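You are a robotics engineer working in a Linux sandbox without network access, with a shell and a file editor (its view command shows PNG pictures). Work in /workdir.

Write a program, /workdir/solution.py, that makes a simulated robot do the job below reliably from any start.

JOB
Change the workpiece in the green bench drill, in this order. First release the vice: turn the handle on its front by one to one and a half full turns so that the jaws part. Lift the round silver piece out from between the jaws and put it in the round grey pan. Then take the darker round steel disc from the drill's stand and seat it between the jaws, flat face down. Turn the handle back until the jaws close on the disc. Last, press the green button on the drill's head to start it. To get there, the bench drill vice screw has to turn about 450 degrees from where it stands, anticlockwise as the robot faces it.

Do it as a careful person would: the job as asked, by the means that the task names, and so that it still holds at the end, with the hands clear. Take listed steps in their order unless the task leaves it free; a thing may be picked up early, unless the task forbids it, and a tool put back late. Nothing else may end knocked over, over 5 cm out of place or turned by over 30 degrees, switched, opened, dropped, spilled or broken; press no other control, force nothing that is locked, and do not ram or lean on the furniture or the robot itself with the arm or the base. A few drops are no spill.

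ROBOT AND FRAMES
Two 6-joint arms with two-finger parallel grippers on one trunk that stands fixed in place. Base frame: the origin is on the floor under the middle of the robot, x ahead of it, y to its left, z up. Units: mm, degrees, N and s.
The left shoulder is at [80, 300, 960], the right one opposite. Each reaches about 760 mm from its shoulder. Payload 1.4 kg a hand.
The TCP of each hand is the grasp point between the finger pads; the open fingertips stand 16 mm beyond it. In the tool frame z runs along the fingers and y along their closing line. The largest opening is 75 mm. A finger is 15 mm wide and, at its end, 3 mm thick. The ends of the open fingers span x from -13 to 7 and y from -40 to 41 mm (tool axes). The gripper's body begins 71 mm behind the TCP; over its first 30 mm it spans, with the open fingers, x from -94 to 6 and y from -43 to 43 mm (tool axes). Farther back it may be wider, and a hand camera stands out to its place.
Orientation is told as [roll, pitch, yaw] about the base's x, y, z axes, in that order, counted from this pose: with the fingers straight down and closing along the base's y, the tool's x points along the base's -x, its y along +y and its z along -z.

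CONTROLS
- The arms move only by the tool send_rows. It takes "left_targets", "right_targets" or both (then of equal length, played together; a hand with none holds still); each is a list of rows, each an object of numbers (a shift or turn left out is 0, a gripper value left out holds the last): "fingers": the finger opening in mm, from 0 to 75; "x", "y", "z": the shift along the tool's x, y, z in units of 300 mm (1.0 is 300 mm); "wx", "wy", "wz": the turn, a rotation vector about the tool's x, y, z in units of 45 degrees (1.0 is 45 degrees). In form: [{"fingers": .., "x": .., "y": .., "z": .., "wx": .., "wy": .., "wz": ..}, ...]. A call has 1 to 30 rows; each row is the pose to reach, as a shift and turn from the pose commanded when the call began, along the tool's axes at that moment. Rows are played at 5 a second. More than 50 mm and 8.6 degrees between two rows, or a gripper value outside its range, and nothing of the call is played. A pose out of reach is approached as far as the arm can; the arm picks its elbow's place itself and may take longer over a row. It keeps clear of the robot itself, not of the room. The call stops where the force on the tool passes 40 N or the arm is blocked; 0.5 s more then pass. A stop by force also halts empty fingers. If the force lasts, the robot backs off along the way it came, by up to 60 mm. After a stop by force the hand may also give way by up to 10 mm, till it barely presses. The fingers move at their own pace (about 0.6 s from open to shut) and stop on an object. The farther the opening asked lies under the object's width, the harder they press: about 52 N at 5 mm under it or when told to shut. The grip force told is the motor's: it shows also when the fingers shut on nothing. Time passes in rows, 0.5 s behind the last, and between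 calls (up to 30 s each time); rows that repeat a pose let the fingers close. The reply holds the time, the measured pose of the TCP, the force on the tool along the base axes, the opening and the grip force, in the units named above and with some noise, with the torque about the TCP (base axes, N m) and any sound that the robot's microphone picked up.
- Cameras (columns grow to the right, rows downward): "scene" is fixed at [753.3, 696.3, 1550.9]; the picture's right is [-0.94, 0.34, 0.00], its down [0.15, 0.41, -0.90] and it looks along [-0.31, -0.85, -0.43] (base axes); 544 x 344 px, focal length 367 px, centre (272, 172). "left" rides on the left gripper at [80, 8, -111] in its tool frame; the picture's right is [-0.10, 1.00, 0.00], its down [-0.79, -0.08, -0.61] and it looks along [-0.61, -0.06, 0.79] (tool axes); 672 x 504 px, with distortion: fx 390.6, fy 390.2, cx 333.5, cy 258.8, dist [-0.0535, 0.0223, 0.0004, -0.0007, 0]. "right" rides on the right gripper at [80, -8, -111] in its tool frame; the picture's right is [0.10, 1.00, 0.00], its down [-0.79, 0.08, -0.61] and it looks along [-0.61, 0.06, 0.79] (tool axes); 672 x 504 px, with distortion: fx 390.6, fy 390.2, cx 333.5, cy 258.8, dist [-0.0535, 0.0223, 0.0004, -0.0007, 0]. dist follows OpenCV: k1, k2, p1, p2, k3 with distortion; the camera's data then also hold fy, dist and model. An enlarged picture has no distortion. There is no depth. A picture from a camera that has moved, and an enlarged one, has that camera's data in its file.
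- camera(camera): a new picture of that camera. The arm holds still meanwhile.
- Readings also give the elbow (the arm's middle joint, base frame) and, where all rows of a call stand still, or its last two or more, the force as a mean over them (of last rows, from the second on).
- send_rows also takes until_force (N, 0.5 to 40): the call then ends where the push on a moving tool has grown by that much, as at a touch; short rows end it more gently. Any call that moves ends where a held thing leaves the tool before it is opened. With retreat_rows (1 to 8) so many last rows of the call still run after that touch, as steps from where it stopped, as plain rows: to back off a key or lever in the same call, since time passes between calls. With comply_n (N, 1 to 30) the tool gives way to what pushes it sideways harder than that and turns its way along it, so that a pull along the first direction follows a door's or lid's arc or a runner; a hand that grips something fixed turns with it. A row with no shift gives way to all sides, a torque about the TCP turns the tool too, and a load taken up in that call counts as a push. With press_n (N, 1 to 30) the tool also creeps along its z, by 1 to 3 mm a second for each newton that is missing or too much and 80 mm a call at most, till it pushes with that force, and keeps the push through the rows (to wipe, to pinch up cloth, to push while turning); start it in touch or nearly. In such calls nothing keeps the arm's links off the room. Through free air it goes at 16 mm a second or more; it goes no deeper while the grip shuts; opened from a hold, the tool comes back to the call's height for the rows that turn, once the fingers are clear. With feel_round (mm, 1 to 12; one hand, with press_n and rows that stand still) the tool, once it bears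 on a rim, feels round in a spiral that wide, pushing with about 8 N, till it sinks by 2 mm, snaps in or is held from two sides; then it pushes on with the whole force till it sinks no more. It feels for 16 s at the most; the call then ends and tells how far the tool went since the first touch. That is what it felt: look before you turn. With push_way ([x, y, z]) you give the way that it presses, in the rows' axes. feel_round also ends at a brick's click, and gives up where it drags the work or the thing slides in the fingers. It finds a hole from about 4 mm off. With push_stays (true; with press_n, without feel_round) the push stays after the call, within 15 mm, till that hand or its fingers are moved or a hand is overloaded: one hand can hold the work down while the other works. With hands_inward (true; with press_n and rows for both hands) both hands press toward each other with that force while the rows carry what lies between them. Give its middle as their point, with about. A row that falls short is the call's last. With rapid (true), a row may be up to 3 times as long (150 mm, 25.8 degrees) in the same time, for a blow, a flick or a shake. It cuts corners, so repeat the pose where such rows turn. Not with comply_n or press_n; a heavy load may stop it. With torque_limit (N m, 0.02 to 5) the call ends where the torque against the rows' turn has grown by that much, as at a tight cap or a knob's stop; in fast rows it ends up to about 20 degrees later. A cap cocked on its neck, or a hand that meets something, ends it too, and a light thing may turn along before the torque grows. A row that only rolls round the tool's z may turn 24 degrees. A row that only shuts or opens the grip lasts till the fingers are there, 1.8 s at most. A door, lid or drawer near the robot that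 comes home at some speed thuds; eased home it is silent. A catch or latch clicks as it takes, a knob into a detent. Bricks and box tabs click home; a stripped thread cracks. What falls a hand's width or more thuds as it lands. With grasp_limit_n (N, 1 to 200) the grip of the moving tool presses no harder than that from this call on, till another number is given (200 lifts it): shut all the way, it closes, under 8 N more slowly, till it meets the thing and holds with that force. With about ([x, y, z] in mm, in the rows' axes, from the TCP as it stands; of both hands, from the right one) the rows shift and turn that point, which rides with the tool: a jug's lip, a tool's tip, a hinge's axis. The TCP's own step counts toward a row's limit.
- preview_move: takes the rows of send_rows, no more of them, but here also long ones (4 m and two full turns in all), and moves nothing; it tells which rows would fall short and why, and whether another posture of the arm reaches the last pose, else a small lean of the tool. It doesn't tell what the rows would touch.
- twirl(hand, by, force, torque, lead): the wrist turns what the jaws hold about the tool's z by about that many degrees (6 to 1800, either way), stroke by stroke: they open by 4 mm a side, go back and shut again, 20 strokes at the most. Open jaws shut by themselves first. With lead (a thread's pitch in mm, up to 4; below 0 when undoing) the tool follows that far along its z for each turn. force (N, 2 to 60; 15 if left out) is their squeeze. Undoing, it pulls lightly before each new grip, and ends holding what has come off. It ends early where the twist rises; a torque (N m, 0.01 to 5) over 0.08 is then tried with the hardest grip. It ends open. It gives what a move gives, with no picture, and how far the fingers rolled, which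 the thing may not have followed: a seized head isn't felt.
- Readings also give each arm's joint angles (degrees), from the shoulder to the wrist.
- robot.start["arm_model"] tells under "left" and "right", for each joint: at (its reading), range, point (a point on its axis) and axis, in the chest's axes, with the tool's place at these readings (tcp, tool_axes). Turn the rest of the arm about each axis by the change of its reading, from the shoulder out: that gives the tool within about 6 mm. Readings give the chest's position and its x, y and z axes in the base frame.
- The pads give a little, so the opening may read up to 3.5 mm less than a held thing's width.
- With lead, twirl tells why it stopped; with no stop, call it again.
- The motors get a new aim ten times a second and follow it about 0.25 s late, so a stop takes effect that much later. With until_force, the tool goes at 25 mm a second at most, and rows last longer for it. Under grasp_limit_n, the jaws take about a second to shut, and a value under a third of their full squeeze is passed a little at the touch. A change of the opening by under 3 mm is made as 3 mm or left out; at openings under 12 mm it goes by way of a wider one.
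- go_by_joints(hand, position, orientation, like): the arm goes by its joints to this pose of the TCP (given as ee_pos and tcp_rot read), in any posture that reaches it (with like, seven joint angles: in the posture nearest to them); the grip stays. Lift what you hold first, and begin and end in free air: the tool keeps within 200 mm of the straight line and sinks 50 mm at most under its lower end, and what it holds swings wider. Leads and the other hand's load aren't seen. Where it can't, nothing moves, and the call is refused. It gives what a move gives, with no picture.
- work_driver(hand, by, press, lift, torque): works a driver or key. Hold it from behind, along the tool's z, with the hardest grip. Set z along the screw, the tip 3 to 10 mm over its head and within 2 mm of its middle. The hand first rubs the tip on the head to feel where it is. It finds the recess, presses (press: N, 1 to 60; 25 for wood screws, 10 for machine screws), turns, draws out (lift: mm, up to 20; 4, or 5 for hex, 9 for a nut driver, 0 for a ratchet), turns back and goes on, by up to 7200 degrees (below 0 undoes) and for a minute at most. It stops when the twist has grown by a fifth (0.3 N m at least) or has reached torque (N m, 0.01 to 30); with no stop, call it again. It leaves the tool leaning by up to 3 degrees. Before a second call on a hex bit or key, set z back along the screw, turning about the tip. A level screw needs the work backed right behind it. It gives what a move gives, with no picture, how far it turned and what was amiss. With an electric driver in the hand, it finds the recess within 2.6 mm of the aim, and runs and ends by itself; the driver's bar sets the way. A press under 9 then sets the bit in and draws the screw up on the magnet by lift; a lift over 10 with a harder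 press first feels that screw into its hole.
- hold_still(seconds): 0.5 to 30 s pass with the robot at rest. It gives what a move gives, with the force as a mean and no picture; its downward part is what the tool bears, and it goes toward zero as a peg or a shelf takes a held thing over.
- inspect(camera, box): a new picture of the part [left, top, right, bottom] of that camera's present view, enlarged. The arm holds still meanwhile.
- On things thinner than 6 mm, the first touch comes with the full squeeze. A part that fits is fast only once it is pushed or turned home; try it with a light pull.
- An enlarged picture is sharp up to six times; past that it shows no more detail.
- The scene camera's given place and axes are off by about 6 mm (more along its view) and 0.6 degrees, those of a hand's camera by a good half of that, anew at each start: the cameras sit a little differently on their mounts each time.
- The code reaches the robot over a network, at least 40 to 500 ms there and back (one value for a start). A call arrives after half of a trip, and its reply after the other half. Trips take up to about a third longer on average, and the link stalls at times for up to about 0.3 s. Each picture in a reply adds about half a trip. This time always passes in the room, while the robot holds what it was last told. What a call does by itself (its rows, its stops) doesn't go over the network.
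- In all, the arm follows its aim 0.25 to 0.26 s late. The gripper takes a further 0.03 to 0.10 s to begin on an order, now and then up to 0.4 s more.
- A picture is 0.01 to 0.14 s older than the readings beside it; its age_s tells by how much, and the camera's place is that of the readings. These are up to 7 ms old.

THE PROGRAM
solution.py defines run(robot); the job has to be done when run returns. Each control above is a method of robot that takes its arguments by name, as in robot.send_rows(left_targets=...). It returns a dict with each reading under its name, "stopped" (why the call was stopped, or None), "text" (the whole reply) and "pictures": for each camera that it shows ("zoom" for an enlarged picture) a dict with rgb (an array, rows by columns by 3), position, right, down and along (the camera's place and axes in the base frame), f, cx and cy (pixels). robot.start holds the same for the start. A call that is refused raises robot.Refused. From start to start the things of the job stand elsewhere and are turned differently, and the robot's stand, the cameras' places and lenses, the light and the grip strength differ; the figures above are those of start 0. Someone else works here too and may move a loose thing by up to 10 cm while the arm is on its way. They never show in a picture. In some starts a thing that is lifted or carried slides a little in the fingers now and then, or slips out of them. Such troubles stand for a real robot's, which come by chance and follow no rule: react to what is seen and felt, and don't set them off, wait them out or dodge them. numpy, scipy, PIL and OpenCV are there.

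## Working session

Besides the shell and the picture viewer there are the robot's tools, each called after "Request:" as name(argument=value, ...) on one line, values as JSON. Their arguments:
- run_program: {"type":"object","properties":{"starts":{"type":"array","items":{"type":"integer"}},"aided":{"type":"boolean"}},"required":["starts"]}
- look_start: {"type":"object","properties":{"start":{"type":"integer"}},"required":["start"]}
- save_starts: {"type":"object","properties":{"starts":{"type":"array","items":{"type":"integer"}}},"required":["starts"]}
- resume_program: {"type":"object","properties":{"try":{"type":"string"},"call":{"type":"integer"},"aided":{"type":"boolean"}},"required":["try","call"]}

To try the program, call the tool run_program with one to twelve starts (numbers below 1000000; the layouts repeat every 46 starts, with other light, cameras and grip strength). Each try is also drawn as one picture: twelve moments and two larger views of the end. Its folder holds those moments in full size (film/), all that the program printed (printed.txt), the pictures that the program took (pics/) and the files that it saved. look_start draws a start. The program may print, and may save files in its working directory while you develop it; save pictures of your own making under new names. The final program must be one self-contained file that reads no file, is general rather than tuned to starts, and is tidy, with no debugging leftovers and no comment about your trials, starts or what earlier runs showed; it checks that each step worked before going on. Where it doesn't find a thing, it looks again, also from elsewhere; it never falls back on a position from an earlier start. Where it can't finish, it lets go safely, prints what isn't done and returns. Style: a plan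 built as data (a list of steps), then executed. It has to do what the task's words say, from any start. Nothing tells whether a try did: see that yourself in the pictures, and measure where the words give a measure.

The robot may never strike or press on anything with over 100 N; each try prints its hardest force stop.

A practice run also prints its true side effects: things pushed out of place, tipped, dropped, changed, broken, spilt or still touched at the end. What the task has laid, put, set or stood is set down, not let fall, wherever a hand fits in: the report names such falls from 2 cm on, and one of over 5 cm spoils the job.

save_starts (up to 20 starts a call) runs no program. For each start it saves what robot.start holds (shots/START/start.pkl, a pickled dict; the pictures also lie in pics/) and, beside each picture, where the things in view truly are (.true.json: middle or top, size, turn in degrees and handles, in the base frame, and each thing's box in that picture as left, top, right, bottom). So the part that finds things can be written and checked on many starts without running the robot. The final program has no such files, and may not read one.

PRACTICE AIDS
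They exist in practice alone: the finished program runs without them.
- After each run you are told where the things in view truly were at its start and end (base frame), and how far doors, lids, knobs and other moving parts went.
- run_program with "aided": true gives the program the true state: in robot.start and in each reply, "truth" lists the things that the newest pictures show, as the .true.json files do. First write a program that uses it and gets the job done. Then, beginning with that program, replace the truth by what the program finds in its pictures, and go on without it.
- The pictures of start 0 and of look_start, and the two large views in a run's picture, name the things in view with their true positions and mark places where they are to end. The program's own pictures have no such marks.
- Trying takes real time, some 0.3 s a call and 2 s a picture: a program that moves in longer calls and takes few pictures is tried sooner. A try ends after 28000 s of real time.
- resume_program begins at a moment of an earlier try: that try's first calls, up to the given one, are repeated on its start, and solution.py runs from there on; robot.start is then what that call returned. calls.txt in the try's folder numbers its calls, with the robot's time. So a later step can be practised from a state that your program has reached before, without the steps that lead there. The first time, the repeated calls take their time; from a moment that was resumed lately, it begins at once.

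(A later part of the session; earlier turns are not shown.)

```bash
cd /workdir && sed -n 520,1010p solution.py
```

```text
    def face(self, shape, others):
        """Pixels spread over a shape, and which of them are in plain view, from high enough above it."""
        spokes = shape.points[::len(shape.points) // 16] - shape.centre
        points = carry(self.to_camera, shape.centre + np.concatenate([share * spokes for share in (0.25, 0.55, 0.8)]))
        pixels, rays = self.view.project(points), unit(points)
        plain = cast(self.scene([shape] + others), np.zeros(3), rays)[0] == 0
        return pixels, plain & self.view.holds(pixels) & (rays @ self.to_camera[:3, 2] < -GRAZING)

    def mirrored(self, top, others):
        """How much of what a level, shiny top mirrors is painted green."""
        ray = unit(top - self.eye()) * (1, 1, -1)
        met = cast(others, top, unit(lathe(ray, ray, [(0, 0.08), (0, 0.16)], 6)))[0]
        return np.mean([index >= 0 and others[index].finish == 'green' for index in met])

    def merit(self, name, place, heading, others):
        """How much the picture shows a thing: an edge all round, and within it
        no edges but a lying piece's streaks and no green but what the dark disc mirrors."""
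        shape = figure(name, heading).moved(shift(place))
        view, scene = self.view, self.scene([shape] + others)
        pixels, plain = self.face(shape, others)
        outline = Outline(view, scene, lambda solid: solid is scene[0], 3)
        if plain.mean() < 0.25 or len(outline.owner) < 8:
            return 0.0
        outline.contrast[:] = 0
        offsets, strengths = outline.matches(view, 4)
        edge = (strengths * np.exp(-0.5 * (offsets / 1.5) ** 2)).max(1).mean() / UNPAINTED
        within = sample(view.edge_field(1.0), pixels[None, plain])[0, :, :2]
        rough = np.linalg.norm(within, axis=1).mean()
        if heading is not None:
            ends = view.project(carry(self.to_camera, shape.centre + np.outer((-5, 5), turn(heading * Z) @ X)))
            across, down = unit(ends[1] - ends[0])
            rough = (rough + within.mean(0) @ (across ** 2 - down ** 2, 2 * across * down)) / 2
        green = greenness(sample(view.rgb, pixels[None, plain])).mean()
        if name == 'steel disc' and heading is None and place[2] < SEAT:
            green *= 1 - 0.8 * self.mirrored(shape.centre, others)
        return float((edge - rough) * (1 - green) * min(1, 0.35 + plain.mean()))

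    def scan(self, shape, field, places, scale):
        """How well a shape's outline lies on the picture's edges at each of the places."""
        scores, spacing = np.full(len(places), -np.inf), float(np.clip(shape.radius * scale / 10, 1.5, 6))
        _, cell = np.unique(places // 40, axis=0, return_inverse=True)
        for members in (np.flatnonzero(cell.ravel() == number) for number in range(cell.max() + 1)):
            middle = places[members].mean(0)
            solids = [shape.moved(self.to_camera @ shift(middle))]
            outline = Outline(self.view, solids, lambda _: True, spacing)
            if len(outline.owner) > 8:
                outline.contrast *= 2
                motions = shifts((places[members] - middle) @ self.to_camera[:3, :3].T)
                scores[members] = outline.scores(self.view, field, solids, motions) / (len(outline.owner) + 10)
        return scores

    def search(self, name, others, places, headings):
        """The likeliest of the places and headings for a thing, each refined: finds, best first."""
        view, rest, shapes = self.view, self.scene(others), [figure(name, heading) for heading in headings]
        seen = carry(self.to_camera, places + shapes[0].centre)
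        from_above = unit(seen) @ self.to_camera[:3, 2] < -GRAZING
        inside = view.holds(view.project(seen), -20) & (seen[:, 2] > 60) & from_above
        if not inside.any():
            return []
        places, seen = places[inside], seen[inside]
        scale = view.focal[0] / np.median(seen[:, 2])
        field = view.edge_field(float(np.clip(1.5 * scale, 1.0, 4.0)))
        scores = np.array([self.scan(shape, field, places, scale) for shape in shapes])
        marks = lathe(np.zeros(3), Z, [(0, 0.8 * TOPS[name].radius)], 4) @ self.to_camera[:3, :3].T
        depths = np.array([cast(rest, np.zeros(3), unit(seen + mark))[1] for mark in marks])
        scores[:, (depths < np.linalg.norm(seen, axis=1) - TOPS[name].radius).all(0)] = -np.inf
        levels = [np.where(places[:, 2] == level, scores.max(0), -np.inf) for level in np.unique(places[:, 2])]
        peaks = [best_apart(places, level, 10, 6 if np.isfinite(level).sum() > 1500 else 4) for level in levels]
        finds = []
        for index in itertools.chain(*peaks):
            place, heading = places[index], headings[scores[:, index].argmax()]
            shape = figure(name, heading)
            fit = self.fit(lambda values: [shape.moved(pose(turn(values[2] * Z), place + (*values[:2], 0)))], others,
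                           [5, 5, 0.01 if heading is None else 12], np.clip(np.array([5, 3, 2]) * scale, 3, 14).round())
            place, heading = place + (*fit.values[:2], 0), None if heading is None else heading + fit.values[2]
            finds.append(Find(self.merit(name, place, heading, others), place, heading))
        return sorted(finds, key=lambda find: -find.merit)


# ---------------------------------------------------------------- arms

TOOL_DOWN = np.diag([-1.0, 1.0, -1.0])
TURNING_JOINTS = [0, 1, 3, 4, 5, 6]
DIRECTIONS = unit(np.r_[[Z, -Z], lathe((0, 0, 0), Z, [(0, 1)], 24), lathe((0, 0, 0), Z, [(1, 1), (-1, 1)], 8),
                        lathe((0, 0, 0), Z, [(2.4, 1), (-2.4, 1), (1, 2.4), (-1, 2.4)], 4)]).astype(np.float32)


def tool_axes(azimuth, tilt, roll=0.0):
    """Fingers tilted from straight down toward an azimuth, then rolled about themselves."""
    return turn(azimuth * Z) @ turn(-tilt * Y) @ TOOL_DOWN @ turn(roll * Z)


def between(start, end, millimetres, degrees):
    """Poses along the straight way from start (left out) to end, in steps no longer than given."""
    vector, way = turn_vector(end[:3, :3] @ start[:3, :3].T), end[:3, 3] - start[:3, 3]
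    count = int(max(np.linalg.norm(way) / millimetres, np.linalg.norm(vector) / degrees)) + 1
    return [pose(turn(vector * k / count) @ start[:3, :3], start[:3, 3] + way * k / count) for k in range(1, count + 1)]


def through(corners, millimetres, degrees):
    """The same along the way from each of the poses to the next."""
    return [step for pair in zip(corners, corners[1:]) for step in between(*pair, millimetres, degrees)]


def beads(start, end, radius, count):
    start, end = np.append(start, radius), np.append(end, radius)
    return start + np.arange(count)[:, None] / max(count - 1, 1) * (end - start)


class Obstacles:
    """Quick, slightly pessimistic distances from spheres to convex solids."""

    def __init__(self, solids):
        self.extents = np.array([(solid.points @ DIRECTIONS.T).max(0) for solid in solids], np.float32)
        self.low = np.array([solid.points.min(0) for solid in solids], np.float32).T[..., None]
        self.high = np.array([solid.points.max(0) for solid in solids], np.float32).T[..., None]

    def clearance(self, spheres, horizon=30.0):
        """The least distance of any of the spheres (rows of x, y, z, radius), if it is under the horizon."""
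        columns = np.ascontiguousarray(spheres.T, np.float32)
        centres, radii = columns[:3, None], columns[3]
        solid, sphere = np.nonzero(np.maximum(self.low - centres, centres - self.high).max(0) - radii < horizon)
        if not len(solid):
            return horizon
        gaps = (columns[:3, sphere].T @ DIRECTIONS.T - self.extents[solid]).max(1) - radii[sphere]
        return min(horizon, float(gaps.min()))


class Kinematics:
    """One arm's chain of six joints, in the base frame."""

    def __init__(self, start, name):
        model = start['arm_model'][name]
        chest = pose(np.array(start['chest axes']).T, start['chest position'])
        self.home = np.array(model['at'])[TURNING_JOINTS]
        self.low, self.high = np.array(model['range'])[TURNING_JOINTS].T
        self.points = carry(chest, np.array(model['point'])[TURNING_JOINTS])
        self.axes = unit(np.array(model['axis'])[TURNING_JOINTS] @ chest[:3, :3].T)
        self.tool = chest @ pose(Rotation.from_matrix(np.array(model['tool_axes']).T).as_matrix(), model['tcp'])
        twists = np.zeros((6, 4, 4))
        twists[:, :3, :3] = np.cross(np.eye(3), self.axes[:, None])
        twists[:, :3, 3] = np.cross(self.points, self.axes)
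        self.twists, self.squares = twists, twists @ twists
        self.wrist = self.points[5] + self.axes[5] * (self.axes[5] @ (self.points[4] - self.points[5]))
        self.limbs = np.diff(self.points[1:4], axis=0)
        self.straight = self.home[2] - angle_about(self.axes[2], *self.limbs)
        self.low[2] = max(self.low[2], self.straight)

    def chain(self, joints):
        """The tool's pose, and a point and the direction of each joint's axis."""
        angles = np.radians(joints - self.home)[:, None, None]
        links = np.eye(4) + np.sin(angles) * self.twists + (1 - np.cos(angles)) * self.squares
        for k in range(1, 6):
            links[k] = links[k - 1] @ links[k]
        points = (links[:, :3, :3] @ self.points[..., None])[..., 0] + links[:, :3, 3]
        return links[5] @ self.tool, points, (links[:, :3, :3] @ self.axes[..., None])[..., 0]

    def posture(self, target):
        """The joint angles that put the tool at the target, whatever their ranges; None if it is too far away."""
        motion, (waist, pitch, _, _, side, roll) = target @ inverse(self.tool), self.axes
        first = angle_about(waist, self.wrist - self.points[0], carry(motion, self.wrist) - self.points[0])
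        motion = swing(-first * waist, self.points[0]) @ motion
        pointing = motion[:3, :3] @ roll
        total = angle_about(pitch, roll, pointing)
        reach = carry(motion, self.wrist) - turn(total * pitch) @ (self.wrist - self.points[3]) - self.points[1]
        upper, lower = np.linalg.norm(self.limbs, axis=1)
        bend = (reach @ reach - upper ** 2 - lower ** 2) / (2 * upper * lower)
        if abs(bend) > 1:
            return None
        third = self.straight + np.degrees(np.arccos(bend)) - self.home[2]
        second = angle_about(pitch, self.limbs[0] + turn(third * pitch) @ self.limbs[1], reach)
        fifth = angle_about(side, roll, turn(-total * pitch) @ pointing)
        sixth = angle_about(roll, side, turn(-fifth * side) @ turn(-total * pitch) @ motion[:3, :3] @ side)
        return wrap(self.home + (first, second, third, total - second - third, fifth, sixth))

    def solve(self, target, near, forward=None, spare=3.0, slack=0.5):
        """Joint angles in range, near the given ones, that put the tool within the slack of the target, or None."""
        joints = np.array(near, float)
        for _ in range(40):
            tool, points, axes = (forward or self.chain)(joints)
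            miss = np.append(target[:3, 3] - tool[:3, 3], 200 * cv2.Rodrigues(target[:3, :3] @ tool[:3, :3].T)[0])
            if miss @ miss < 0.01:
                return joints
            jacobian = np.hstack([cross(axes, tool[:3, 3] - points), 200 * axes])
            step = np.degrees(np.linalg.solve(jacobian @ jacobian.T + 60 * np.eye(6), jacobian @ miss))
            step *= min(1, 25 / np.abs(step).max())
            before, joints = joints, np.clip(joints + step, self.low + spare, self.high - spare)
            if np.abs(joints - before).max() < 0.003:
                break
        return joints if miss @ miss < slack ** 2 else None


def hand_spheres(opening, camera):
    """Spheres that cover the gripper, in the tool's frame."""
    finger = np.concatenate([
        beads((4.5, 1.5, 14), (4.5, 2, -58), 2, 13), beads((-4, 1.5, 14), (-45, 3, -31), 2, 11),
        beads((2.5, 3.5, -10), (2.5, 21, -54), 4, 6), beads((-24, 3.5, -10), (-56, 20, -45), 4, 6),
        beads((-56, 6, -45), (-88, 6, -56), 7, 4), beads((-88, 20, -56), (-2, 20, -62), 8, 6)])
    finger[:, 1] += opening / 2
    palm = [beads((x, -36, -71), (x, 36, -71), 12, 5) for x in (-5, -31, -57, -83)]
    return np.concatenate([finger, finger * (1, -1, 1, 1), *palm, beads((-44, 0, -100), (-44, 0, -175), 31, 4),
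                           beads((-82, 0, -98), (-82, 0, -98), 20, 1), beads((0, 0, camera[2]), camera, 7, 8),
                           beads(camera, camera, 17, 1)])


def link_spheres(chain):
    """Spheres that cover the upper arm, the forearm and the wrist, in the frame of the chain."""
    tool, points, _ = chain
    wrist = carry(tool, (-44, 0, -170))
    outward = unit(points[4] - carry(tool, (-44, 0, -167)))
    return np.concatenate([beads((points[1] + 2 * points[2]) / 3, points[2], 42, 3),
                           beads(points[2], points[3], 42, 7)[1:],
                           beads(wrist + 45 * outward, wrist + 66 * outward, 39, 2)])


def arm_solids(chain, opening, camera):
    """The whole arm as solids, in the frame of the chain."""
    tool, points, _ = chain
    spheres = link_spheres(chain)
    limbs = [(points[1], points[2], 40), (points[2], points[3], 40), (spheres[-2, :3], spheres[-1, :3], 37),
             (carry(tool, (-20, 0, camera[2])), carry(tool, camera), 12)]
    return moved(hand_solids(opening), tool) + [
        Solid('arm', 'plain', np.r_[ball(start, radius, 8), ball(end, radius, 8)]) for start, end, radius in limbs]


def find_way(start, goal, free, low, high, random):
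    """A list of joint postures from start to goal whose straight connections are free, or None."""
    def passable(a, b):
        count = int(np.abs(b - a).max() / 1.5) + 2
        order = sorted(range(1, count), key=lambda k: -(k & -k))
        return all(free(a + (b - a) * k / count) for k in order)

    def grow(tree, toward, stride):
        nearest = int(np.argmin(np.abs(np.array([node for node, _ in tree]) - toward).sum(1)))
        way = toward - tree[nearest][0]
        node = tree[nearest][0] + way * min(1, stride / max(np.abs(way).max(), 1e-9))
        if free(node) and passable(tree[nearest][0], node):
            tree.append((node, nearest))
            return True
        return False

    def trace(tree):
        nodes, at = [], len(tree) - 1
        while at is not None:
            nodes.append(tree[at][0])
            at = tree[at][1]
        return nodes

    if passable(start, goal):
        return [start, goal]
    trees = [[(start, None)], [(goal, None)]]
    for attempt in range(900):
        this, other = trees[attempt % 2], trees[1 - attempt % 2]
        around = start + (goal - start) * random.random() + random.normal(0, 18 + attempt / 20, 6)
        if grow(this, np.clip(around, low, high), 14) and grow(other, this[-1][0], 360):
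            way = trace(trees[0])[::-1] + trace(trees[1])[1:]
            for _ in range(40):
                first, last = sorted(random.integers(0, len(way), 2))
                if last - first > 1 and passable(way[first], way[last]):
                    way = way[:first + 1] + way[last:]
            return way
    return None


# ---------------------------------------------------------------- moving and looking with one arm

DEAD_BAND = np.array([0.15, 0.7, 0.5, 0.45, 0.28, 0.25])    # degrees by which friction holds each joint back
STIFFNESS = np.array([1400, 1400, 1400, 190, 190, 190])     # newton millimetres a degree
# An arm's errors: where the drill stands (6), what its joints read (6), how its hand sits on the wrist (6).
# Their likely size at first, their change from look to look, and the change that happens now and then.
ARM_ERROR = np.array([13, 13, 3, 0.4, 0.4, 0.8] + [0.9, 1.0, 1.2, 3.0, 1.8, 2.2] + [2, 2, 2, 0.6, 0.6, 0.6])
ARM_DRIFT = np.array([0] * 6 + [0.16] * 6 + [0.8, 0.8, 0.8, 0.1, 0.1, 0.1])
ARM_SURPRISE = np.array([0] * 12 + [14, 14, 14, 0.8, 0.8, 0.8])
WIDE_OPEN = 75.0
FAST, LADEN, STEADY, GENTLE = (30, 6), (20, 4), (10, 3), (4, 1.5)   # millimetres and degrees a row


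class Setback(Exception):
    """Something did not go as planned."""


class Arm:
    """An arm with its camera. Its poses are true ones in the drill's frame, as far as its looks have taught it."""

    def __init__(self, robot, name, random):
        self.robot, self.name, self.random = robot, name, random
        self.kinematics = Kinematics(robot.start, name)
        self.lead, self.bias, self.held, self.weight = np.zeros(6), np.zeros(6), None, 0.0
        self.read(robot.start)
        self.goal = self.aim = self.last_look = self.joints
        view = View(robot.start['pictures'][name])
        self.stated_mount = inverse(view.pose) @ self.kinematics.chain(self.joints)[0]
        fingers = hand_solids(self.opening)
        fit = align([view], lambda values: [moved(fingers, nudge(values) @ self.stated_mount)],
                    lambda solid: solid.name == 'finger', [3, 3, 3.5, 0.3, 0.3, 0.3], None, (24, 16, 8, 4, 3))
        self.mount = nudge(fit.values) @ self.stated_mount
        self.camera = inverse(self.mount)[:3, 3]

    def start_from(self, drill):
        self.to_drill, self.calibrated = inverse(drill), False
        self.learn(np.zeros(len(ARM_ERROR)), np.diag(ARM_ERROR ** 2))

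    def learn(self, errors, doubt):
        self.errors, self.doubt = errors, doubt
        self.frame, self.seat = nudge(errors[:6], HUB / (2, 1, 1)) @ self.to_drill, nudge(errors[12:])

    def read(self, reply):
        rotation = Rotation.from_euler('xyz', reply[self.name + '_tcp_rot'], degrees=True).as_matrix()
        self.joints = np.array(reply[self.name + '_joint angles'])[TURNING_JOINTS]
        self.refine(pose(rotation @ TOOL_DOWN, reply[self.name + '_ee_pos']))
        self.opening = reply[self.name + '_gripper_width']
        self.reply = reply

    def refine(self, stated_tool):
        joints = self.kinematics.solve(stated_tool, self.joints, spare=-10)
        self.joints = self.joints if joints is None else joints

    def rebase(self, share=1.0):
        """In free air: go on from where the arm is, and take a share of its miss as a lasting one."""
        self.goal, self.bias = self.joints, self.bias + share * (self.goal - self.joints)

    def chain(self, joints):
        tool, points, axes = self.kinematics.chain(joints + self.errors[6:12])
        return self.frame @ tool @ self.seat, carry(self.frame, points), axes @ self.frame[:3, :3].T

    def tool(self):
        return self.chain(self.joints)[0]

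    def force(self):
        return self.frame[:3, :3] @ self.reply[self.name + '_contact_force']

    def sag(self, joints, push=0.0):
        """Degrees by which each joint gives under the weight that the hand carries and the push that it gives."""
        tool, points, axes = self.chain(joints)
        return -np.cross(axes, tool[:3, 3] - points) @ (self.weight * Z + push) / STIFFNESS

    def solids(self):
        return arm_solids(self.chain(self.joints), self.opening, self.camera)

    def hand(self):
        """Spheres that cover the hand and what it holds, in the tool's frame."""
        load = [] if self.held is None else [[(*self.held.centre, 25)]]
        return np.concatenate([hand_spheres(self.opening, self.camera)] + load)

    def spheres(self, joints, hand):
        """The arm's spheres in a posture, with those of the hand given in the tool's frame."""
        chain = self.chain(joints)
        return np.r_[np.c_[carry(chain[0], hand[:, :3]), hand[:, 3]], link_spheres(chain)]

    def postures(self, poses, spare=3.0):
        """A posture for each pose, with so many degrees to spare at every joint; None if one is out of reach."""
        kinematics, found = self.kinematics, []
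        for target in poses:
            joints = kinematics.posture(inverse(self.frame) @ target @ inverse(self.seat))
            if joints is None:
                return None
            found.append(joints - self.errors[6:12])
            if (found[-1] < kinematics.low + spare).any() or (found[-1] > kinematics.high - spare).any():
                return None
        return found

    def leeway(self, joints):
        """Degrees to the nearest end of a joint's range, or millimetres to the full stretch if those are fewer."""
        stretch = ((joints[2] - self.kinematics.straight) / 7.2) ** 2
        return min(stretch, np.minimum(joints - self.kinematics.low, self.kinematics.high - joints).min())

    def send(self, rows, **options):
        try:
            reply = self.robot.send_rows(**{self.name + '_targets': rows}, **options)
        except self.robot.Refused as refusal:
            raise Setback(f'a move was refused: {refusal}')
        self.read(reply)
        if reply['stopped']:
            self.goal, self.aim = self.joints, self.joints - self.sag(self.joints)
            self.lead, self.bias = np.zeros(6), np.zeros(6)
        return reply['stopped']

    def follow(self, postures, eagerness=3.0, push=0.0):
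        """Go through the postures, one a row, leading each joint by its friction and its load."""
        aims = [self.kinematics.chain(self.aim)[0]]
        for posture in postures:
            self.lead = np.clip(self.lead + eagerness * (posture - self.goal), -DEAD_BAND, DEAD_BAND)
            self.goal, self.aim = posture, posture + self.lead + self.bias - self.sag(posture, push)
            aims += between(aims[-1], self.kinematics.chain(self.aim)[0], 45, 8)
        for first in range(1, len(aims), 30):
            steps = [inverse(aims[first - 1]) @ aim for aim in aims[first:first + 30]]
            rows = [np.r_[step[:3, 3] / 300, turn_vector(step[:3, :3]) / 45].tolist() for step in steps]
            stopped = self.send([dict(zip(('x', 'y', 'z', 'wx', 'wy', 'wz'), row)) for row in rows])
            if stopped:
                raise Setback(f'the {self.name} arm was stopped: {stopped}')

    def sweep(self, way, pace):
        """Go straight, by the joints, from each posture of the way to the next."""
        postures, last = [], self.chain(way[0])[0]
        for start, end in zip(way, way[1:]):
            fine = np.linspace(start, end, int(np.abs(end - start).max() / 0.25) + 2)[1:]
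            for number, posture in enumerate(fine, 1):
                tool = self.chain(posture)[0]
                if number == len(fine) or len(between(last, tool, *pace)) > 1:
                    postures.append(posture)
                    last = tool
        self.follow(postures)

    def trace(self, poses):
        """Go through the poses, one a row, or as near to them as the arm can stretch."""
        postures = [self.goal]
        for target in poses:
            postures.append(self.kinematics.solve(target, postures[-1], self.chain, 0.5, 12.0))
            if postures[-1] is None:
                raise Setback(f'the {self.name} arm cannot follow its way')
        self.follow(postures[1:])

    def glide(self, poses, pace):
        """Go straight from where the tool is aimed through each of the poses."""
        self.trace(through([self.chain(self.goal)[0], *poses], *pace))

    def slide(self, vector, pace=GENTLE):
        self.glide([shift(vector) @ self.chain(self.goal)[0]], pace)

    def settle(self, target, limits):
        """In free air: bring the tool to the target, within limits along the drill's axes."""
        weights, bias = 1 / np.r_[limits, 2.0, 2.0, 2.0], self.bias
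        for attempt in range(9):
            tool, points, axes = self.chain(self.joints)
            miss = weights * np.r_[target[:3, 3] - tool[:3, 3], turn_vector(target[:3, :3] @ tool[:3, :3].T)]
            self.rebase()
            if np.abs(miss[:3]).max() < 1 + attempt // 6 and np.abs(miss[3:]).max() < 1.5 + attempt // 6:
                return
            jacobian = weights * np.c_[np.radians(np.cross(axes, tool[:3, 3] - points)), axes]
            step = np.linalg.solve(jacobian @ jacobian.T + 0.15 * np.eye(6), jacobian @ miss)
            self.follow([self.goal + step * (0.65 if attempt else 0.8)], 1.3)
        self.bias = bias
        self.follow([self.joints])
        raise Setback(f'something is in the way of the {self.name} hand')

    def relax(self):
        """Stop pressing on whatever the hand touches."""
        self.sweep([self.goal, self.joints], STEADY)

    def fingers(self, opening):
        self.send([{'fingers': opening}])
        return self.opening

    def look(self, solids, blockers):
        """Take a picture, and learn the arm's errors from how the drill lies in it."""
        view = View(self.robot.camera(camera=self.name)['pictures'][self.name])
        self.refine(view.pose @ self.stated_mount)
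        travel = min(1.0, 0.3 + np.abs(self.joints - self.last_look).max() / 30)
        errors, doubt, self.last_look = self.errors, self.doubt + np.diag(ARM_DRIFT ** 2) * travel, self.joints
        expected, columns = self.mount @ inverse(self.tool()), []
        for step in np.eye(len(errors)) * 0.01:
            self.learn(errors + step, doubt)
            change = self.mount @ inverse(self.tool()) @ inverse(expected)
            columns.append(np.r_[change[:3, 3], turn_vector(change[:3, :3])] / 0.01)
        jacobian = np.array(columns).T
        hand = moved(hand_solids(self.opening), self.mount) + moved(blockers, expected)
        load = [] if self.held is None else [self.held.moved(self.mount)]

        def match(doubt):
            spread = jacobian @ doubt @ jacobian.T
            return lock_on(view, moved(solids, expected), hand + load, is_matched, spread, self.random)

        fit = match(doubt)
        for wider in (doubt + np.diag(share * ARM_SURPRISE) ** 2 for share in (0.5, 1, 1)) if fit.count > 200 else ():
            other = fit.support < 0.33 and match(wider)
            if other and other.support > max(0.33, fit.support + 0.08):
                fit, doubt = other, wider
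        self.learn(errors, doubt)
        if fit.support > 0.25 and fit.count > 80:
            self.calibrated, spread = True, jacobian @ doubt @ jacobian.T
            gain = doubt @ jacobian.T @ np.linalg.inv(spread)
            self.learn(errors + gain @ fit.values, doubt - gain @ (spread - fit.covariance) @ gain.T)
        return Sight(view, self.mount @ inverse(self.tool()), hand)


# ---------------------------------------------------------------- what is known of the work

CRANK_PARTS = {solid.name for solid in CRANK}
STANDING, LYING = [None], list(range(0, 180, 20))
SKY = 1e5 * Z
# Loose things may be anywhere on the stand, so the arms travel above this layer.
CLUTTER = Solid('clutter', 'plain', block((-400, 400), (-235, 235), (730, 812))).moved(STAND_POSE)


def site_of(place):
    return {SEAT: 'jaws', DECK: 'deck', PAN_FLOOR: 'pan'}.get(place[2], 'stand')


class Bench:
    """The vice's state, the loose things' places (under their middles) and the headings of those that lie."""
```

```bash
cd /workdir && sed -n 1010,1480p solution.py
```

```text
    """The vice's state, the loose things' places (under their middles) and the headings of those that lie."""

    def __init__(self):
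        self.crank = self.crank_at_start = None
        self.places, self.headings = {}, dict.fromkeys(TOPS)

    def note(self, name, place, heading=None):
        self.places[name], self.headings[name] = place, heading

    def pose(self, name):
        return shift(self.places[name]) @ stance(name, self.headings[name])

    def turned(self):
        return 0.0 if self.crank_at_start is None else self.crank - self.crank_at_start

    def travel(self):
        return self.turned() * SCREW_LEAD / 360

    def gap(self):
        return FIXED_FACE - SLIDING_FACE + self.travel()

    def solids(self, without=()):
        solids = DRILL + SURROUNDINGS + moved(SLIDING_JAW, shift(-self.travel() * X))
        if self.crank is not None:
            solids += moved(CRANK, crank_pose(self.crank))
        for name in self.places:
            solids += moved(PAN if name == 'pan' else [PIECES[name]], self.pose(name))
        return [solid for solid in solids if solid.name not in without]

    def spots(self, site):
        """Where a piece may be stood at a site: [(drawback, place)]."""
        if site == 'jaws':
            return [(0, np.array([FIXED_FACE - self.gap() / 2, 0, SEAT]))]
        if site == 'deck':
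            stations = (0, -116), (3, -141), (3, -95)
            return [(drawback, np.array([x - self.travel(), 0, DECK])) for drawback, x in stations]
        middle = np.r_[self.places['pan'][:2], PAN_FLOOR]
        outward = unit((middle - HUB * (0.75, 0, 0)) * (1, 1, 0))
        outer = [(6, middle + 24 * turn(angle * Z) @ outward) for angle in (0, -45, 45)]
        return [(0, middle), (3, middle + 12 * outward)] + outer

    def resting_places(self, name):
        """Every place where a thing could be standing."""
        stand = carry(STAND_POSE, grid(np.arange(-396, 200, 4), np.arange(-232, 236, 4), [STAND_TOP]))
        radius = TOPS[name].points[:, 0].max()
        places = [stand[(stand[:, 0] < -100 - radius) | (abs(stand[:, 1]) > 112 + radius)]]
        if name != 'pan':
            plate = grid(np.arange(-96, 130, 4), np.arange(-108, 110, 4), [BASE_TOP])
            places += [plate[np.hypot(plate[:, 0] + 40, plate[:, 1]) > 95],
                       grid(np.arange(-168, -70, 3) - self.travel(), np.arange(-42, 43, 3), [DECK]),
                       grid(FIXED_FACE + np.arange(20 - self.gap(), -18.5, 2), np.arange(-42, 43, 2), [SEAT])]
            if 'pan' in self.places:
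                middle = self.places['pan']
                floor = grid(np.arange(-45, 46, 3), np.arange(-45, 46, 3), [PAN_FLOOR - STAND_TOP])
                places[0] = places[0][np.linalg.norm(places[0] - middle, axis=1) > 80]
                places.append(middle + floor[np.hypot(floor[:, 0], floor[:, 1]) < 46])
            for other in set(PIECES) & set(self.places) - {name}:
                places = [part[np.linalg.norm(part - self.places[other], axis=1) > 36] for part in places]
        return np.concatenate(places)

    def hazards(self, places):
        """How badly a piece would fall from each of the places: worst onto an edge, or from high up into the pan."""
        solids = [solid for solid in self.solids() if solid.points[:, 2].min() < DECK]
        rays = (places[:, None] + lathe(-SKY, Z, [(0, 6), (0, 24), (0, 45)], 8)).reshape(-1, 3)
        drops = cast(solids, SKY, unit(rays))[1] - np.linalg.norm(rays, axis=1)
        drops = np.minimum(drops, STAND_TOP).reshape(len(places), -1)
        ragged = 0.2 + 0.2 * (np.ptp(drops, axis=1) > 6) + 0.3 * (np.ptp(drops[:, :16], axis=1) > 6)
        over_pan = np.linalg.norm((places - self.places.get('pan', np.inf))[:, :2], axis=1) < 70
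        return np.minimum(drops.max(1) / 150, 1.3) * ragged + 0.5 * over_pan * (drops[:, 0] > 48)

    def search(self, sight, name, near=None, within=np.inf, kinds=None):
        """Finds of a thing in a sight, best first. The kinds are the headings to try, for standing and for lying."""
        places, others = self.resting_places(name), self.solids(without={name})
        if near is not None:
            places = places[np.linalg.norm(places - near, axis=1) < within]
        kinds = kinds or [STANDING] + [LYING] * (name in PIECES)
        finds = [find for headings in kinds for find in sight.search(name, others, places, headings)
                 if find.heading is None or site_of(find.place) != 'jaws']
        return sorted(finds, key=lambda find: -find.merit)

    def check(self, sight, name, place, heading, within):
        """Seek a thing as it is thought to be: the find, and the share of it that the sight could show."""
        share = sight.face(figure(name, heading).moved(shift(place)), self.solids(without={name}))[1].mean()
        finds = self.search(sight, name, place, within, [[heading]]) if share > 0.25 else []
        return finds[0] if finds else Find(0.0, place, heading), share

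    def measure_crank(self, sight, within):
        """Find the crank's angle within so many degrees of the one expected. Tells how well it was seen."""
        others, expected = self.solids(without=CRANK_PARTS), self.crank or 0.0
        angles = expected + np.arange(-within, within + 1, 5.0)
        rest, field, scores = sight.scene(others), sight.view.edge_field(2), []
        for angle in angles:
            solids = moved(CRANK, sight.to_camera @ crank_pose(angle)) + rest
            outline = Outline(sight.view, solids, lambda solid: solid.name in CRANK_PARTS, 3)
            scores.append(outline.scores(sight.view, field, solids, [np.eye(4)])[0] if len(outline.owner) else 0.0)
        fits = [(angle, sight.fit(lambda values: moved(CRANK, shift(values[1:]) @ crank_pose(angle + values[0])),
                                  others, [5, 1, 1, 1]))
                for angle in angles[best_apart(angles[:, None], scores, 14, 3)]]
        angle, fit = max(fits, key=lambda entry: entry[1].support * entry[1].count ** 0.5)
        if fit.support > 0.25 and fit.count > 15:
            self.crank = angle + fit.values[0]
            return fit
        return None


# ---------------------------------------------------------------- getting about and finding things

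GAZE = turn(-22 * Y) @ Z                # a line of sight past the fingertips, in the tool's frame
VICE = np.array([-110.0, 0.0, 915.0])
SEARCH_TARGETS = [np.array([-60, 0, SEAT]), *carry(STAND_POSE, np.r_[grid((-330, -190), (-160, 0, 160), [STAND_TOP]),
                                                                    grid((-40, 110), (-190, 190), [STAND_TOP])])]
CHANCE, LIKELY = 0.15, 0.28             # merits that anything may reach, and that suggest the thing sought
PROOF = 0.42                            # merit beyond chance, over several sights, that proves it
LIKENESS = 0.1                          # merit of the empty jaws as a standing piece, of the pan's rim as a lying one


class Cell:
    """Both arms at the bench: planning their ways, and looking for things."""

    def __init__(self, robot):
        self.robot, self.random = robot, np.random.default_rng(0)
        self.bench, self.arms, self.active, self.setbacks = Bench(), [], None, 0
        self.lost_at, self.doubted = VICE, np.inf

    def choose(self, options, complaint=''):
        """The best of (merit, arm, ...) options. After setbacks, chance has a say, so that tries differ."""
        options = list(options)
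        if not options:
            raise Setback(complaint)
        return max(options, key=lambda option: option[0] + 4 * (option[1] is self.active)
                   + 3 * min(self.setbacks, 3) * self.random.random())[1:]

    def obstacles(self, arm, without=(), clutter=False):
        """What the arm has to keep clear of while the other one is at rest."""
        resting = [solid for other in self.arms if other is not arm
                   for solid in arm_solids(other.chain(other.kinematics.home), WIDE_OPEN, other.camera)]
        return Obstacles(self.bench.solids(without) + moved(TRUNK, arm.frame) + resting + [CLUTTER] * clutter)

    def travel(self, arm, goal, opening=None):
        """Bring the arm to a posture by a free way, after the other has gone to rest."""
        if self.active not in (None, arm):
            self.rest()
        self.active = arm
        if opening is not None and abs(arm.opening - opening) > 2:
            arm.fingers(opening)
        obstacles, hand = self.obstacles(arm, clutter=True), arm.hand()
        ends = [(end, obstacles.clearance(arm.spheres(end, hand), 60)) for end in (arm.joints, goal)]

        def free(joints):
            needed = min([margin] + [room - 1.5 + 1.5 * np.abs(joints - end).max() for end, room in ends])
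            return obstacles.clearance(arm.spheres(joints, hand), margin) >= needed

        for margin in (25, 14) if arm.calibrated else (55, 40):
            way = find_way(arm.joints, goal, free, arm.kinematics.low + 6, arm.kinematics.high - 6, self.random)
            if way:
                arm.rebase(0.3)
                return arm.sweep(way, FAST if arm.held is None else LADEN)
        raise Setback(f'the {arm.name} arm has no free way')

    def reach(self, arm, tool, opening=None):
        """Travel to a pose of the tool."""
        postures = arm.postures([tool], 0.0)
        if not postures:
            raise Setback(f'the {arm.name} arm does not reach so far')
        self.travel(arm, postures[0], opening)

    def rest(self):
        if self.active:
            self.travel(self.active, self.active.kinematics.home)
        self.active = None

    def look(self, arm):
        others = [solid for other in self.arms if other is not arm for solid in other.solids()]
        return arm.look(self.bench.solids(), others)

    def steer(self, arm, target, pace, looks=5):
        """Go straight to a pose. The arm's errors vary with its posture, so look on the way if that changes much."""
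        for _ in range(looks):
            poses = between(arm.chain(arm.goal)[0], target, 6, 2)
            changes = np.abs(np.array(arm.postures(poses, 0.0) or [arm.last_look]) - arm.last_look).max(1)
            if changes[-1] < 28:
                break
            arm.glide([poses[np.argmax(changes > 16)]], pace)
            self.look(arm)
        arm.glide([target], pace)

    def viewpoints(self, arm, target, distance, without, used):
        """Options (merit, arm, posture) from which the arm's camera sees the target, if possible from a new side."""
        obstacles, hand, solids = self.obstacles(arm, clutter=True), arm.hand(), self.bench.solids(without)
        marks = lathe(target, Z, [(0, 18), (-8, 18)], 6)
        for azimuth, tilt, farther in grid(np.arange(-120, 121, 20), np.arange(0, 61, 15), (0, 110)):
            axes = tool_axes(azimuth, tilt)
            gaze = axes @ GAZE
            eye = target - (distance + farther) * gaze
            postures = arm.postures([pose(axes, eye - axes @ arm.camera)], spare=8)
            if postures and obstacles.clearance(arm.spheres(postures[0], hand), 60) > (25 if arm.calibrated else 55):
                share = np.mean(cast(solids, eye, unit(marks - eye))[1] > np.linalg.norm(marks - eye, axis=1) - 5)
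                novelty = min([0.4] + [np.linalg.norm(unit(target - sight.eye()) - gaze) for sight in used])
                merit = 30 * share + 15 * unit(VICE - eye) @ gaze + 20 * min(0.7, -gaze[2]) + 30 * novelty
                too_flat = -gaze[2] < GRAZING and bool(without & set(TOPS))
                effort = farther / 20 + np.abs(postures[0] - arm.joints).mean() / 5
                yield merit - 20 * too_flat - effort, arm, postures[0]

    def view(self, target, without, arms=None, distance=290, used=()):
        """Take a camera to where it sees the target, if there is such a place, and look. A laden arm looks itself."""
        arms = arms or [arm for arm in self.arms if arm.held] or self.arms
        options = [option for arm in arms for option in self.viewpoints(arm, target, distance, without, used)]
        if not options:
            return None
        arm, posture = self.choose(options)
        self.travel(arm, posture)
        return self.look(arm)

    def calibrate(self, arm):
        """Have the arm learn where the drill is, unless it knows."""
        if not arm.calibrated:
            self.view(VICE, CRANK_PARTS, [arm], 340)
        if not arm.calibrated:
            raise Setback(f'the {arm.name} hand does not see the drill')

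    def overview(self):
        """An enlarged view of the stand from the fixed camera."""
        corners = block((-400, -50), (-220, 180), (STAND_TOP, JAW_TOP))
        region = self.scene.view.project(carry(self.scene.to_camera, corners))
        low, high = np.clip([region.min(0), region.max(0)], 0, self.scene.view.size)
        zoom = View(self.robot.inspect(camera='scene', box=[int(edge) for edge in (*low, *high)])['pictures']['zoom'])
        robot = [solid for arm in self.arms for solid in arm.solids()] + moved(TRUNK, self.arms[0].frame)
        return Sight(zoom, self.scene.to_camera, moved(robot, self.scene.to_camera))

    def sights(self, name, known, used):
        """Views in which to seek a thing: where it was, from the fixed camera, in the pan, all over the stand."""
        if known is not None:
            yield self.view(known + TOPS[name].centre, {name})
        if not any(arm.held for arm in self.arms):
            self.rest()
        yield self.overview()
        pan = [self.bench.places['pan'] + 30 * Z] if 'pan' in self.bench.places else []
        last = self.lost_at if known is None else known
        for target in pan + sorted(SEARCH_TARGETS, key=lambda target: np.linalg.norm((target - last)[:2])):
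            yield self.view(target, {name}, distance=340, used=used)

    def evidence(self, sights, name, find):
        """How much the sights together speak for a find, and how the best of them has it."""
        checks = [self.bench.check(sight, name, find.place, find.heading, 8) for sight in sights]
        clearest = max((find for find, _ in checks), key=lambda find: find.merit)
        chance = CHANCE + LIKENESS * (site_of(find.place) == ('jaws' if find.heading is None else 'pan'))
        return clearest._replace(merit=sum(find.merit - chance * share for find, share in checks))

    def locate(self, name):
        """Find a loose thing and note how it rests. Looks are added, from other sides, until the evidence is enough."""
        bench, sights = self.bench, []
        known = bench.places.pop(name, None)
        for sight in filter(None, self.sights(name, known, sights)):
            sights.append(sight)
            if known is not None:
                find, _ = bench.check(sight, name, known, bench.headings[name], 14)
                if find.merit > LIKELY:
                    return bench.note(name, find.place, find.heading)
            suspects = [find for find in bench.search(sight, name)[:4] if find.merit > CHANCE]
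            for closer in (True, True, True, False) if suspects else ():
                find = max((self.evidence(sights, name, find) for find in suspects), key=lambda find: find.merit)
                if find.merit > PROOF and len(sights) > 1:
                    return bench.note(name, find.place, find.heading)
                worth = closer and find.merit > LIKELY - CHANCE
                close_up = worth and self.view(find.place + TOPS[name].centre, {name}, distance=240, used=sights)
                if not close_up:
                    break
                sights.append(close_up)
                suspects += bench.search(close_up, name, find.place, 40)[:2]
        raise Setback(f'the {name} is nowhere to be seen')

    def recognise(self, sight, name):
        """Note where exactly a thing is.
        It is a setback if the sight shows its place without it, unless that place was checked before."""
        place = self.bench.places[name]
        find, share = self.bench.check(sight, name, place, self.bench.headings[name], 14)
        if find.merit > CHANCE:
            self.bench.note(name, find.place, find.heading)
        elif share > 0.5 and find.merit < CHANCE / 2 and np.linalg.norm(place - self.doubted) > 10:
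            self.doubted = place
            raise Setback(f'the {name} is not seen where it was')

    def find_crank(self, within):
        sight = self.view(HUB, CRANK_PARTS, distance=260)
        if not sight or not self.bench.measure_crank(sight, within):
            raise Setback('the handle of the vice is not in view')

    def survey(self):
        """Find the drill, its handle and the loose things."""
        self.rest()
        picture = self.robot.camera(camera='scene') if self.setbacks else self.robot.start
        view, robot = View(picture['pictures']['scene']), list(TRUNK)
        for name in ('left', 'right'):
            kinematics = Kinematics(self.robot.start, name)
            robot += arm_solids(kinematics.chain(kinematics.home), WIDE_OPEN, (80, 0, -111))
        fit, drill = find_drill(view, robot)[0]
        if fit.support < 0.25:
            raise Setback('the drill is not in view')
        self.scene = Sight(view, nudge(fit.values) @ inverse(view.pose) @ drill, [])
        self.arms = self.arms or [Arm(self.robot, name, self.random) for name in ('left', 'right')]
        for arm in self.arms:
            arm.start_from(drill)
        self.bench, sight = Bench(), self.overview()
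        self.bench.note('silver piece', self.bench.spots('jaws')[0][1])
        for name in ('pan', 'steel disc'):
            finds = self.bench.search(sight, name, kinds=[STANDING])
            finds = [find for find in finds if site_of(find.place) == 'stand']
            if finds and finds[0].merit > PROOF:
                self.bench.note(name, finds[0].place)
        for arm in self.arms:
            self.calibrate(arm)
        self.find_crank(180)
        self.bench.crank_at_start = self.bench.crank
        for name in ('pan', 'steel disc'):
            if name not in self.bench.places:
                self.locate(name)


# ---------------------------------------------------------------- the work

PEG = HUB + (-28, 0, CRANK_RADIUS)      # where the peg is thickest, with the crank upright
PEG_IN_HAND = np.array([-3.0, 0.0, 2.0])
FINGERTIP = np.array([(FINGER_EDGE, 0, FINGER_END), (-5.5, 0, FINGER_END)])
DIAMETER = 2 * PIECE_RADIUS
PLAY = 18.0                             # by how much the fingers open wider than what they take
OPEN_FOR_PEG, OPEN_FOR_PIECE = 42.0, DIAMETER + PLAY
ALL_SIDES = [(0, azimuth) for azimuth in range(-165, 181, 15)]
RIMS = {SEAT: JAW_TOP, PAN_FLOOR: STAND_TOP + 40}
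# Grips on a standing piece: the fingers' tilt and the grip's drawback; for level ones also how far along the fingers
# its axis is, for steep ones how high the tips are over its foot.
LEVEL_GRIPS = [(80, 0, 5), (75, 2, 5), (85, 4, 5), (70, 5, 5), (84, 7, 10), (88, 11, 11.5)]
STEEP_GRIPS = [(30, 0, 5), (15, 0, 5), (0, 0, 5), (42, 0, 5), (-20, 0, 5),
               (50, 1, 5), (56, 2, 5), (50, 2, 8), (56, 3, 11)]
# Pushes with the shut fingers: the angle from where they point toward their straight edge, and the length.
SHOVES = [(90, 40), (90, 70), (45, 40), (0, 40), (-30, 40)]
SKIM = 5                                # how much higher a piece is carried than it has to be lifted
SLIDE = 15                              # room left under a piece that may have slid down in the fingers
FAIR = 18                               # the merit of a transfer that is worth making
ROUGHLY, CLOSELY = (3.5, 3.5, 6.0), (1.5, 1.5, 2.5)


def peg_grip(angle, tilt, roll):
    """The tool's pose on the peg with the crank at an angle; roll is about the screw, counted like that angle."""
    axes = turn(-roll * X) @ tool_axes(0, tilt)
    return pose(axes, carry(crank_pose(angle), PEG) - axes @ PEG_IN_HAND)


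def drawn_back(tool, distance):
    return tool @ shift(-distance * Z)


def at_height(tool, height):
    return shift((height - tool[2, 3]) * Z) @ tool


def tip_height(tool):
    return carry(tool, FINGERTIP)[:, 2].min()


def with_tips_at(tool, height):
    return shift((height - tip_height(tool)) * Z) @ tool


def piece_grip(tilt, height, along):
    """The tool's pose in the frame of a standing piece, whose axis crosses the fingers so far along them."""
    axes = tool_axes(0, tilt)
    return with_tips_at(pose(axes, -axes @ (0.5, 0, along)), height)


def piece_grips(name, sites):
    """The grips [(drawback, pose)] that may serve at all of the sites. The less of the piece they hold, the worse."""
    top = PIECE_HEIGHT[name]
    steep = [(drawback + 2.5 * max(0, 15 + height - top), piece_grip(tilt, height, 8.5))
             for tilt, drawback, height in STEEP_GRIPS]
    level = [(drawback, piece_grip(tilt, top - 11.5, along)) for tilt, drawback, along in LEVEL_GRIPS]
    return steep * ('jaws' not in sites) + level * (sites <= {'jaws', 'deck'})


def load_spheres(name, grip, lowest=2):
    """Spheres along both rims of a gripped piece, in the tool's frame."""
    rims = lathe((0, 0, 0), Z, [(lowest, 18), (PIECE_HEIGHT[name], 18)], 12)
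    return np.c_[carry(inverse(grip), rims), np.full(len(rims), 2)]


def squared(name, azimuth, width, lying):
    """A piece's pose at its place once fingers from an azimuth have closed on it where it has that width."""
    return stance(name, azimuth + 90 * (width != DIAMETER)) if lying else pose(turn(azimuth * Z))


def way_in(grip, place, azimuth, back, up):
    """Tool poses that lead to a grip on a piece at a place: waiting, over the rim around it, and there."""
    floor, there = place[2], pose(turn(azimuth * Z), place) @ grip
    over = shift((RIMS.get(floor, floor) - floor + 11) * Z) @ there
    waiting = drawn_back(there, back)
    waiting[2, 3] = max(waiting[2, 3], over[2, 3]) + up
    return waiting, over, with_tips_at(there, JAW_TOP + 5) if floor == SEAT else there


def way_past(piece, tool):
    """Tool poses for leaning a held piece on the stand and leaving it: waiting, there, out from under it, and clear."""
    there = shift((STAND_TOP - carry(tool, piece.points)[:, 2].min()) * Z) @ tool
    out = shift(tool[:3, 2] * (-50, -50, 0)) @ there
    return shift(75 * Z) @ there, there, out, shift(75 * Z) @ out


def best(options):
    return max(options, default=None, key=lambda option: option[0])


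def top_merit(options):
    return max((option[0] for option in options), default=-np.inf)


class Worker(Cell):
    """The steps of the job."""

    def __init__(self, robot):
        super().__init__(robot)
        self.way_out, self.grip, self.sideways, self.fallen, self.fumbles = [], None, False, False, 0

    def back_out(self):
        way, self.way_out = self.way_out, []
        if way:
            self.active.glide(way, STEADY)

    def strokes(self, arm, by):
        """Options (merit, arm, tilt, roll, degrees) for turning the crank with one grip, by at most so much."""
        obstacles = self.obstacles(arm, CRANK_PARTS | {'hub', 'neck'}, clutter=True)
        hand = hand_spheres(OPEN_FOR_PEG, arm.camera)
        start, turns = self.bench.crank, np.linspace(0, by, int(abs(by) // 10) + 2)
        for tilt, roll in grid((85, 70, 55), np.arange(-100, 41, 20) * np.sign(by)):
            room = 30.0
            for number, degrees in enumerate(turns):
                grip = peg_grip(start + degrees, tilt, roll + degrees)
                postures = arm.postures([drawn_back(grip, 60), grip], spare=7)
                room = min([room] + [obstacles.clearance(arm.spheres(joints, hand)) for joints in postures or ()])
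                if not postures or room < 8:
                    break
                if number:
                    yield abs(degrees) / 4 + room / 3 + tilt / 15, arm, tilt, roll, degrees

    def crank_in_hand(self, arm):
        """The crank's angle as the hand on its peg tells it."""
        _, y, z = carry(arm.tool(), PEG_IN_HAND) - HUB
        return self.bench.crank + wrap(np.degrees(np.arctan2(y, z)) - self.bench.crank)

    def stroke(self, by):
        """Take the peg, turn the crank by as much of the angle as one grip allows, and let go. Tells if it stalled."""
        bench = self.bench
        options = [option for arm in self.arms for option in self.strokes(arm, np.clip(by, -200, 200))]
        arm, tilt, roll, degrees = self.choose(options, 'the handle is out of reach')
        planned, waiting = bench.crank, drawn_back(peg_grip(bench.crank, tilt, roll), 60)
        self.reach(arm, waiting, OPEN_FOR_PEG)
        if not bench.measure_crank(self.look(arm), 20):
            self.find_crank(90)
            self.reach(arm, waiting, OPEN_FOR_PEG)
            self.look(arm)
        if abs(bench.crank - planned) > 12:
            self.find_crank(90)
            raise Setback('the handle is not where it should be')
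        start = bench.crank
        grip = peg_grip(start, tilt, roll)
        arm.settle(drawn_back(grip, 55), ROUGHLY)
        self.way_out = [drawn_back(grip, 60)]
        arm.glide([grip], STEADY)
        arm.settle(grip, (2.0, 2.5, 2.5))
        if not 10 < arm.fingers(0.0) < 22:
            raise Setback('the fingers missed the handle')
        offset, stalled, self.way_out = self.crank_in_hand(arm) - start, False, []
        steps = np.linspace(0, degrees, int(abs(degrees) // 5) + 2)[1:]
        for part in np.array_split(steps, int(abs(degrees) // 30) + 1):
```

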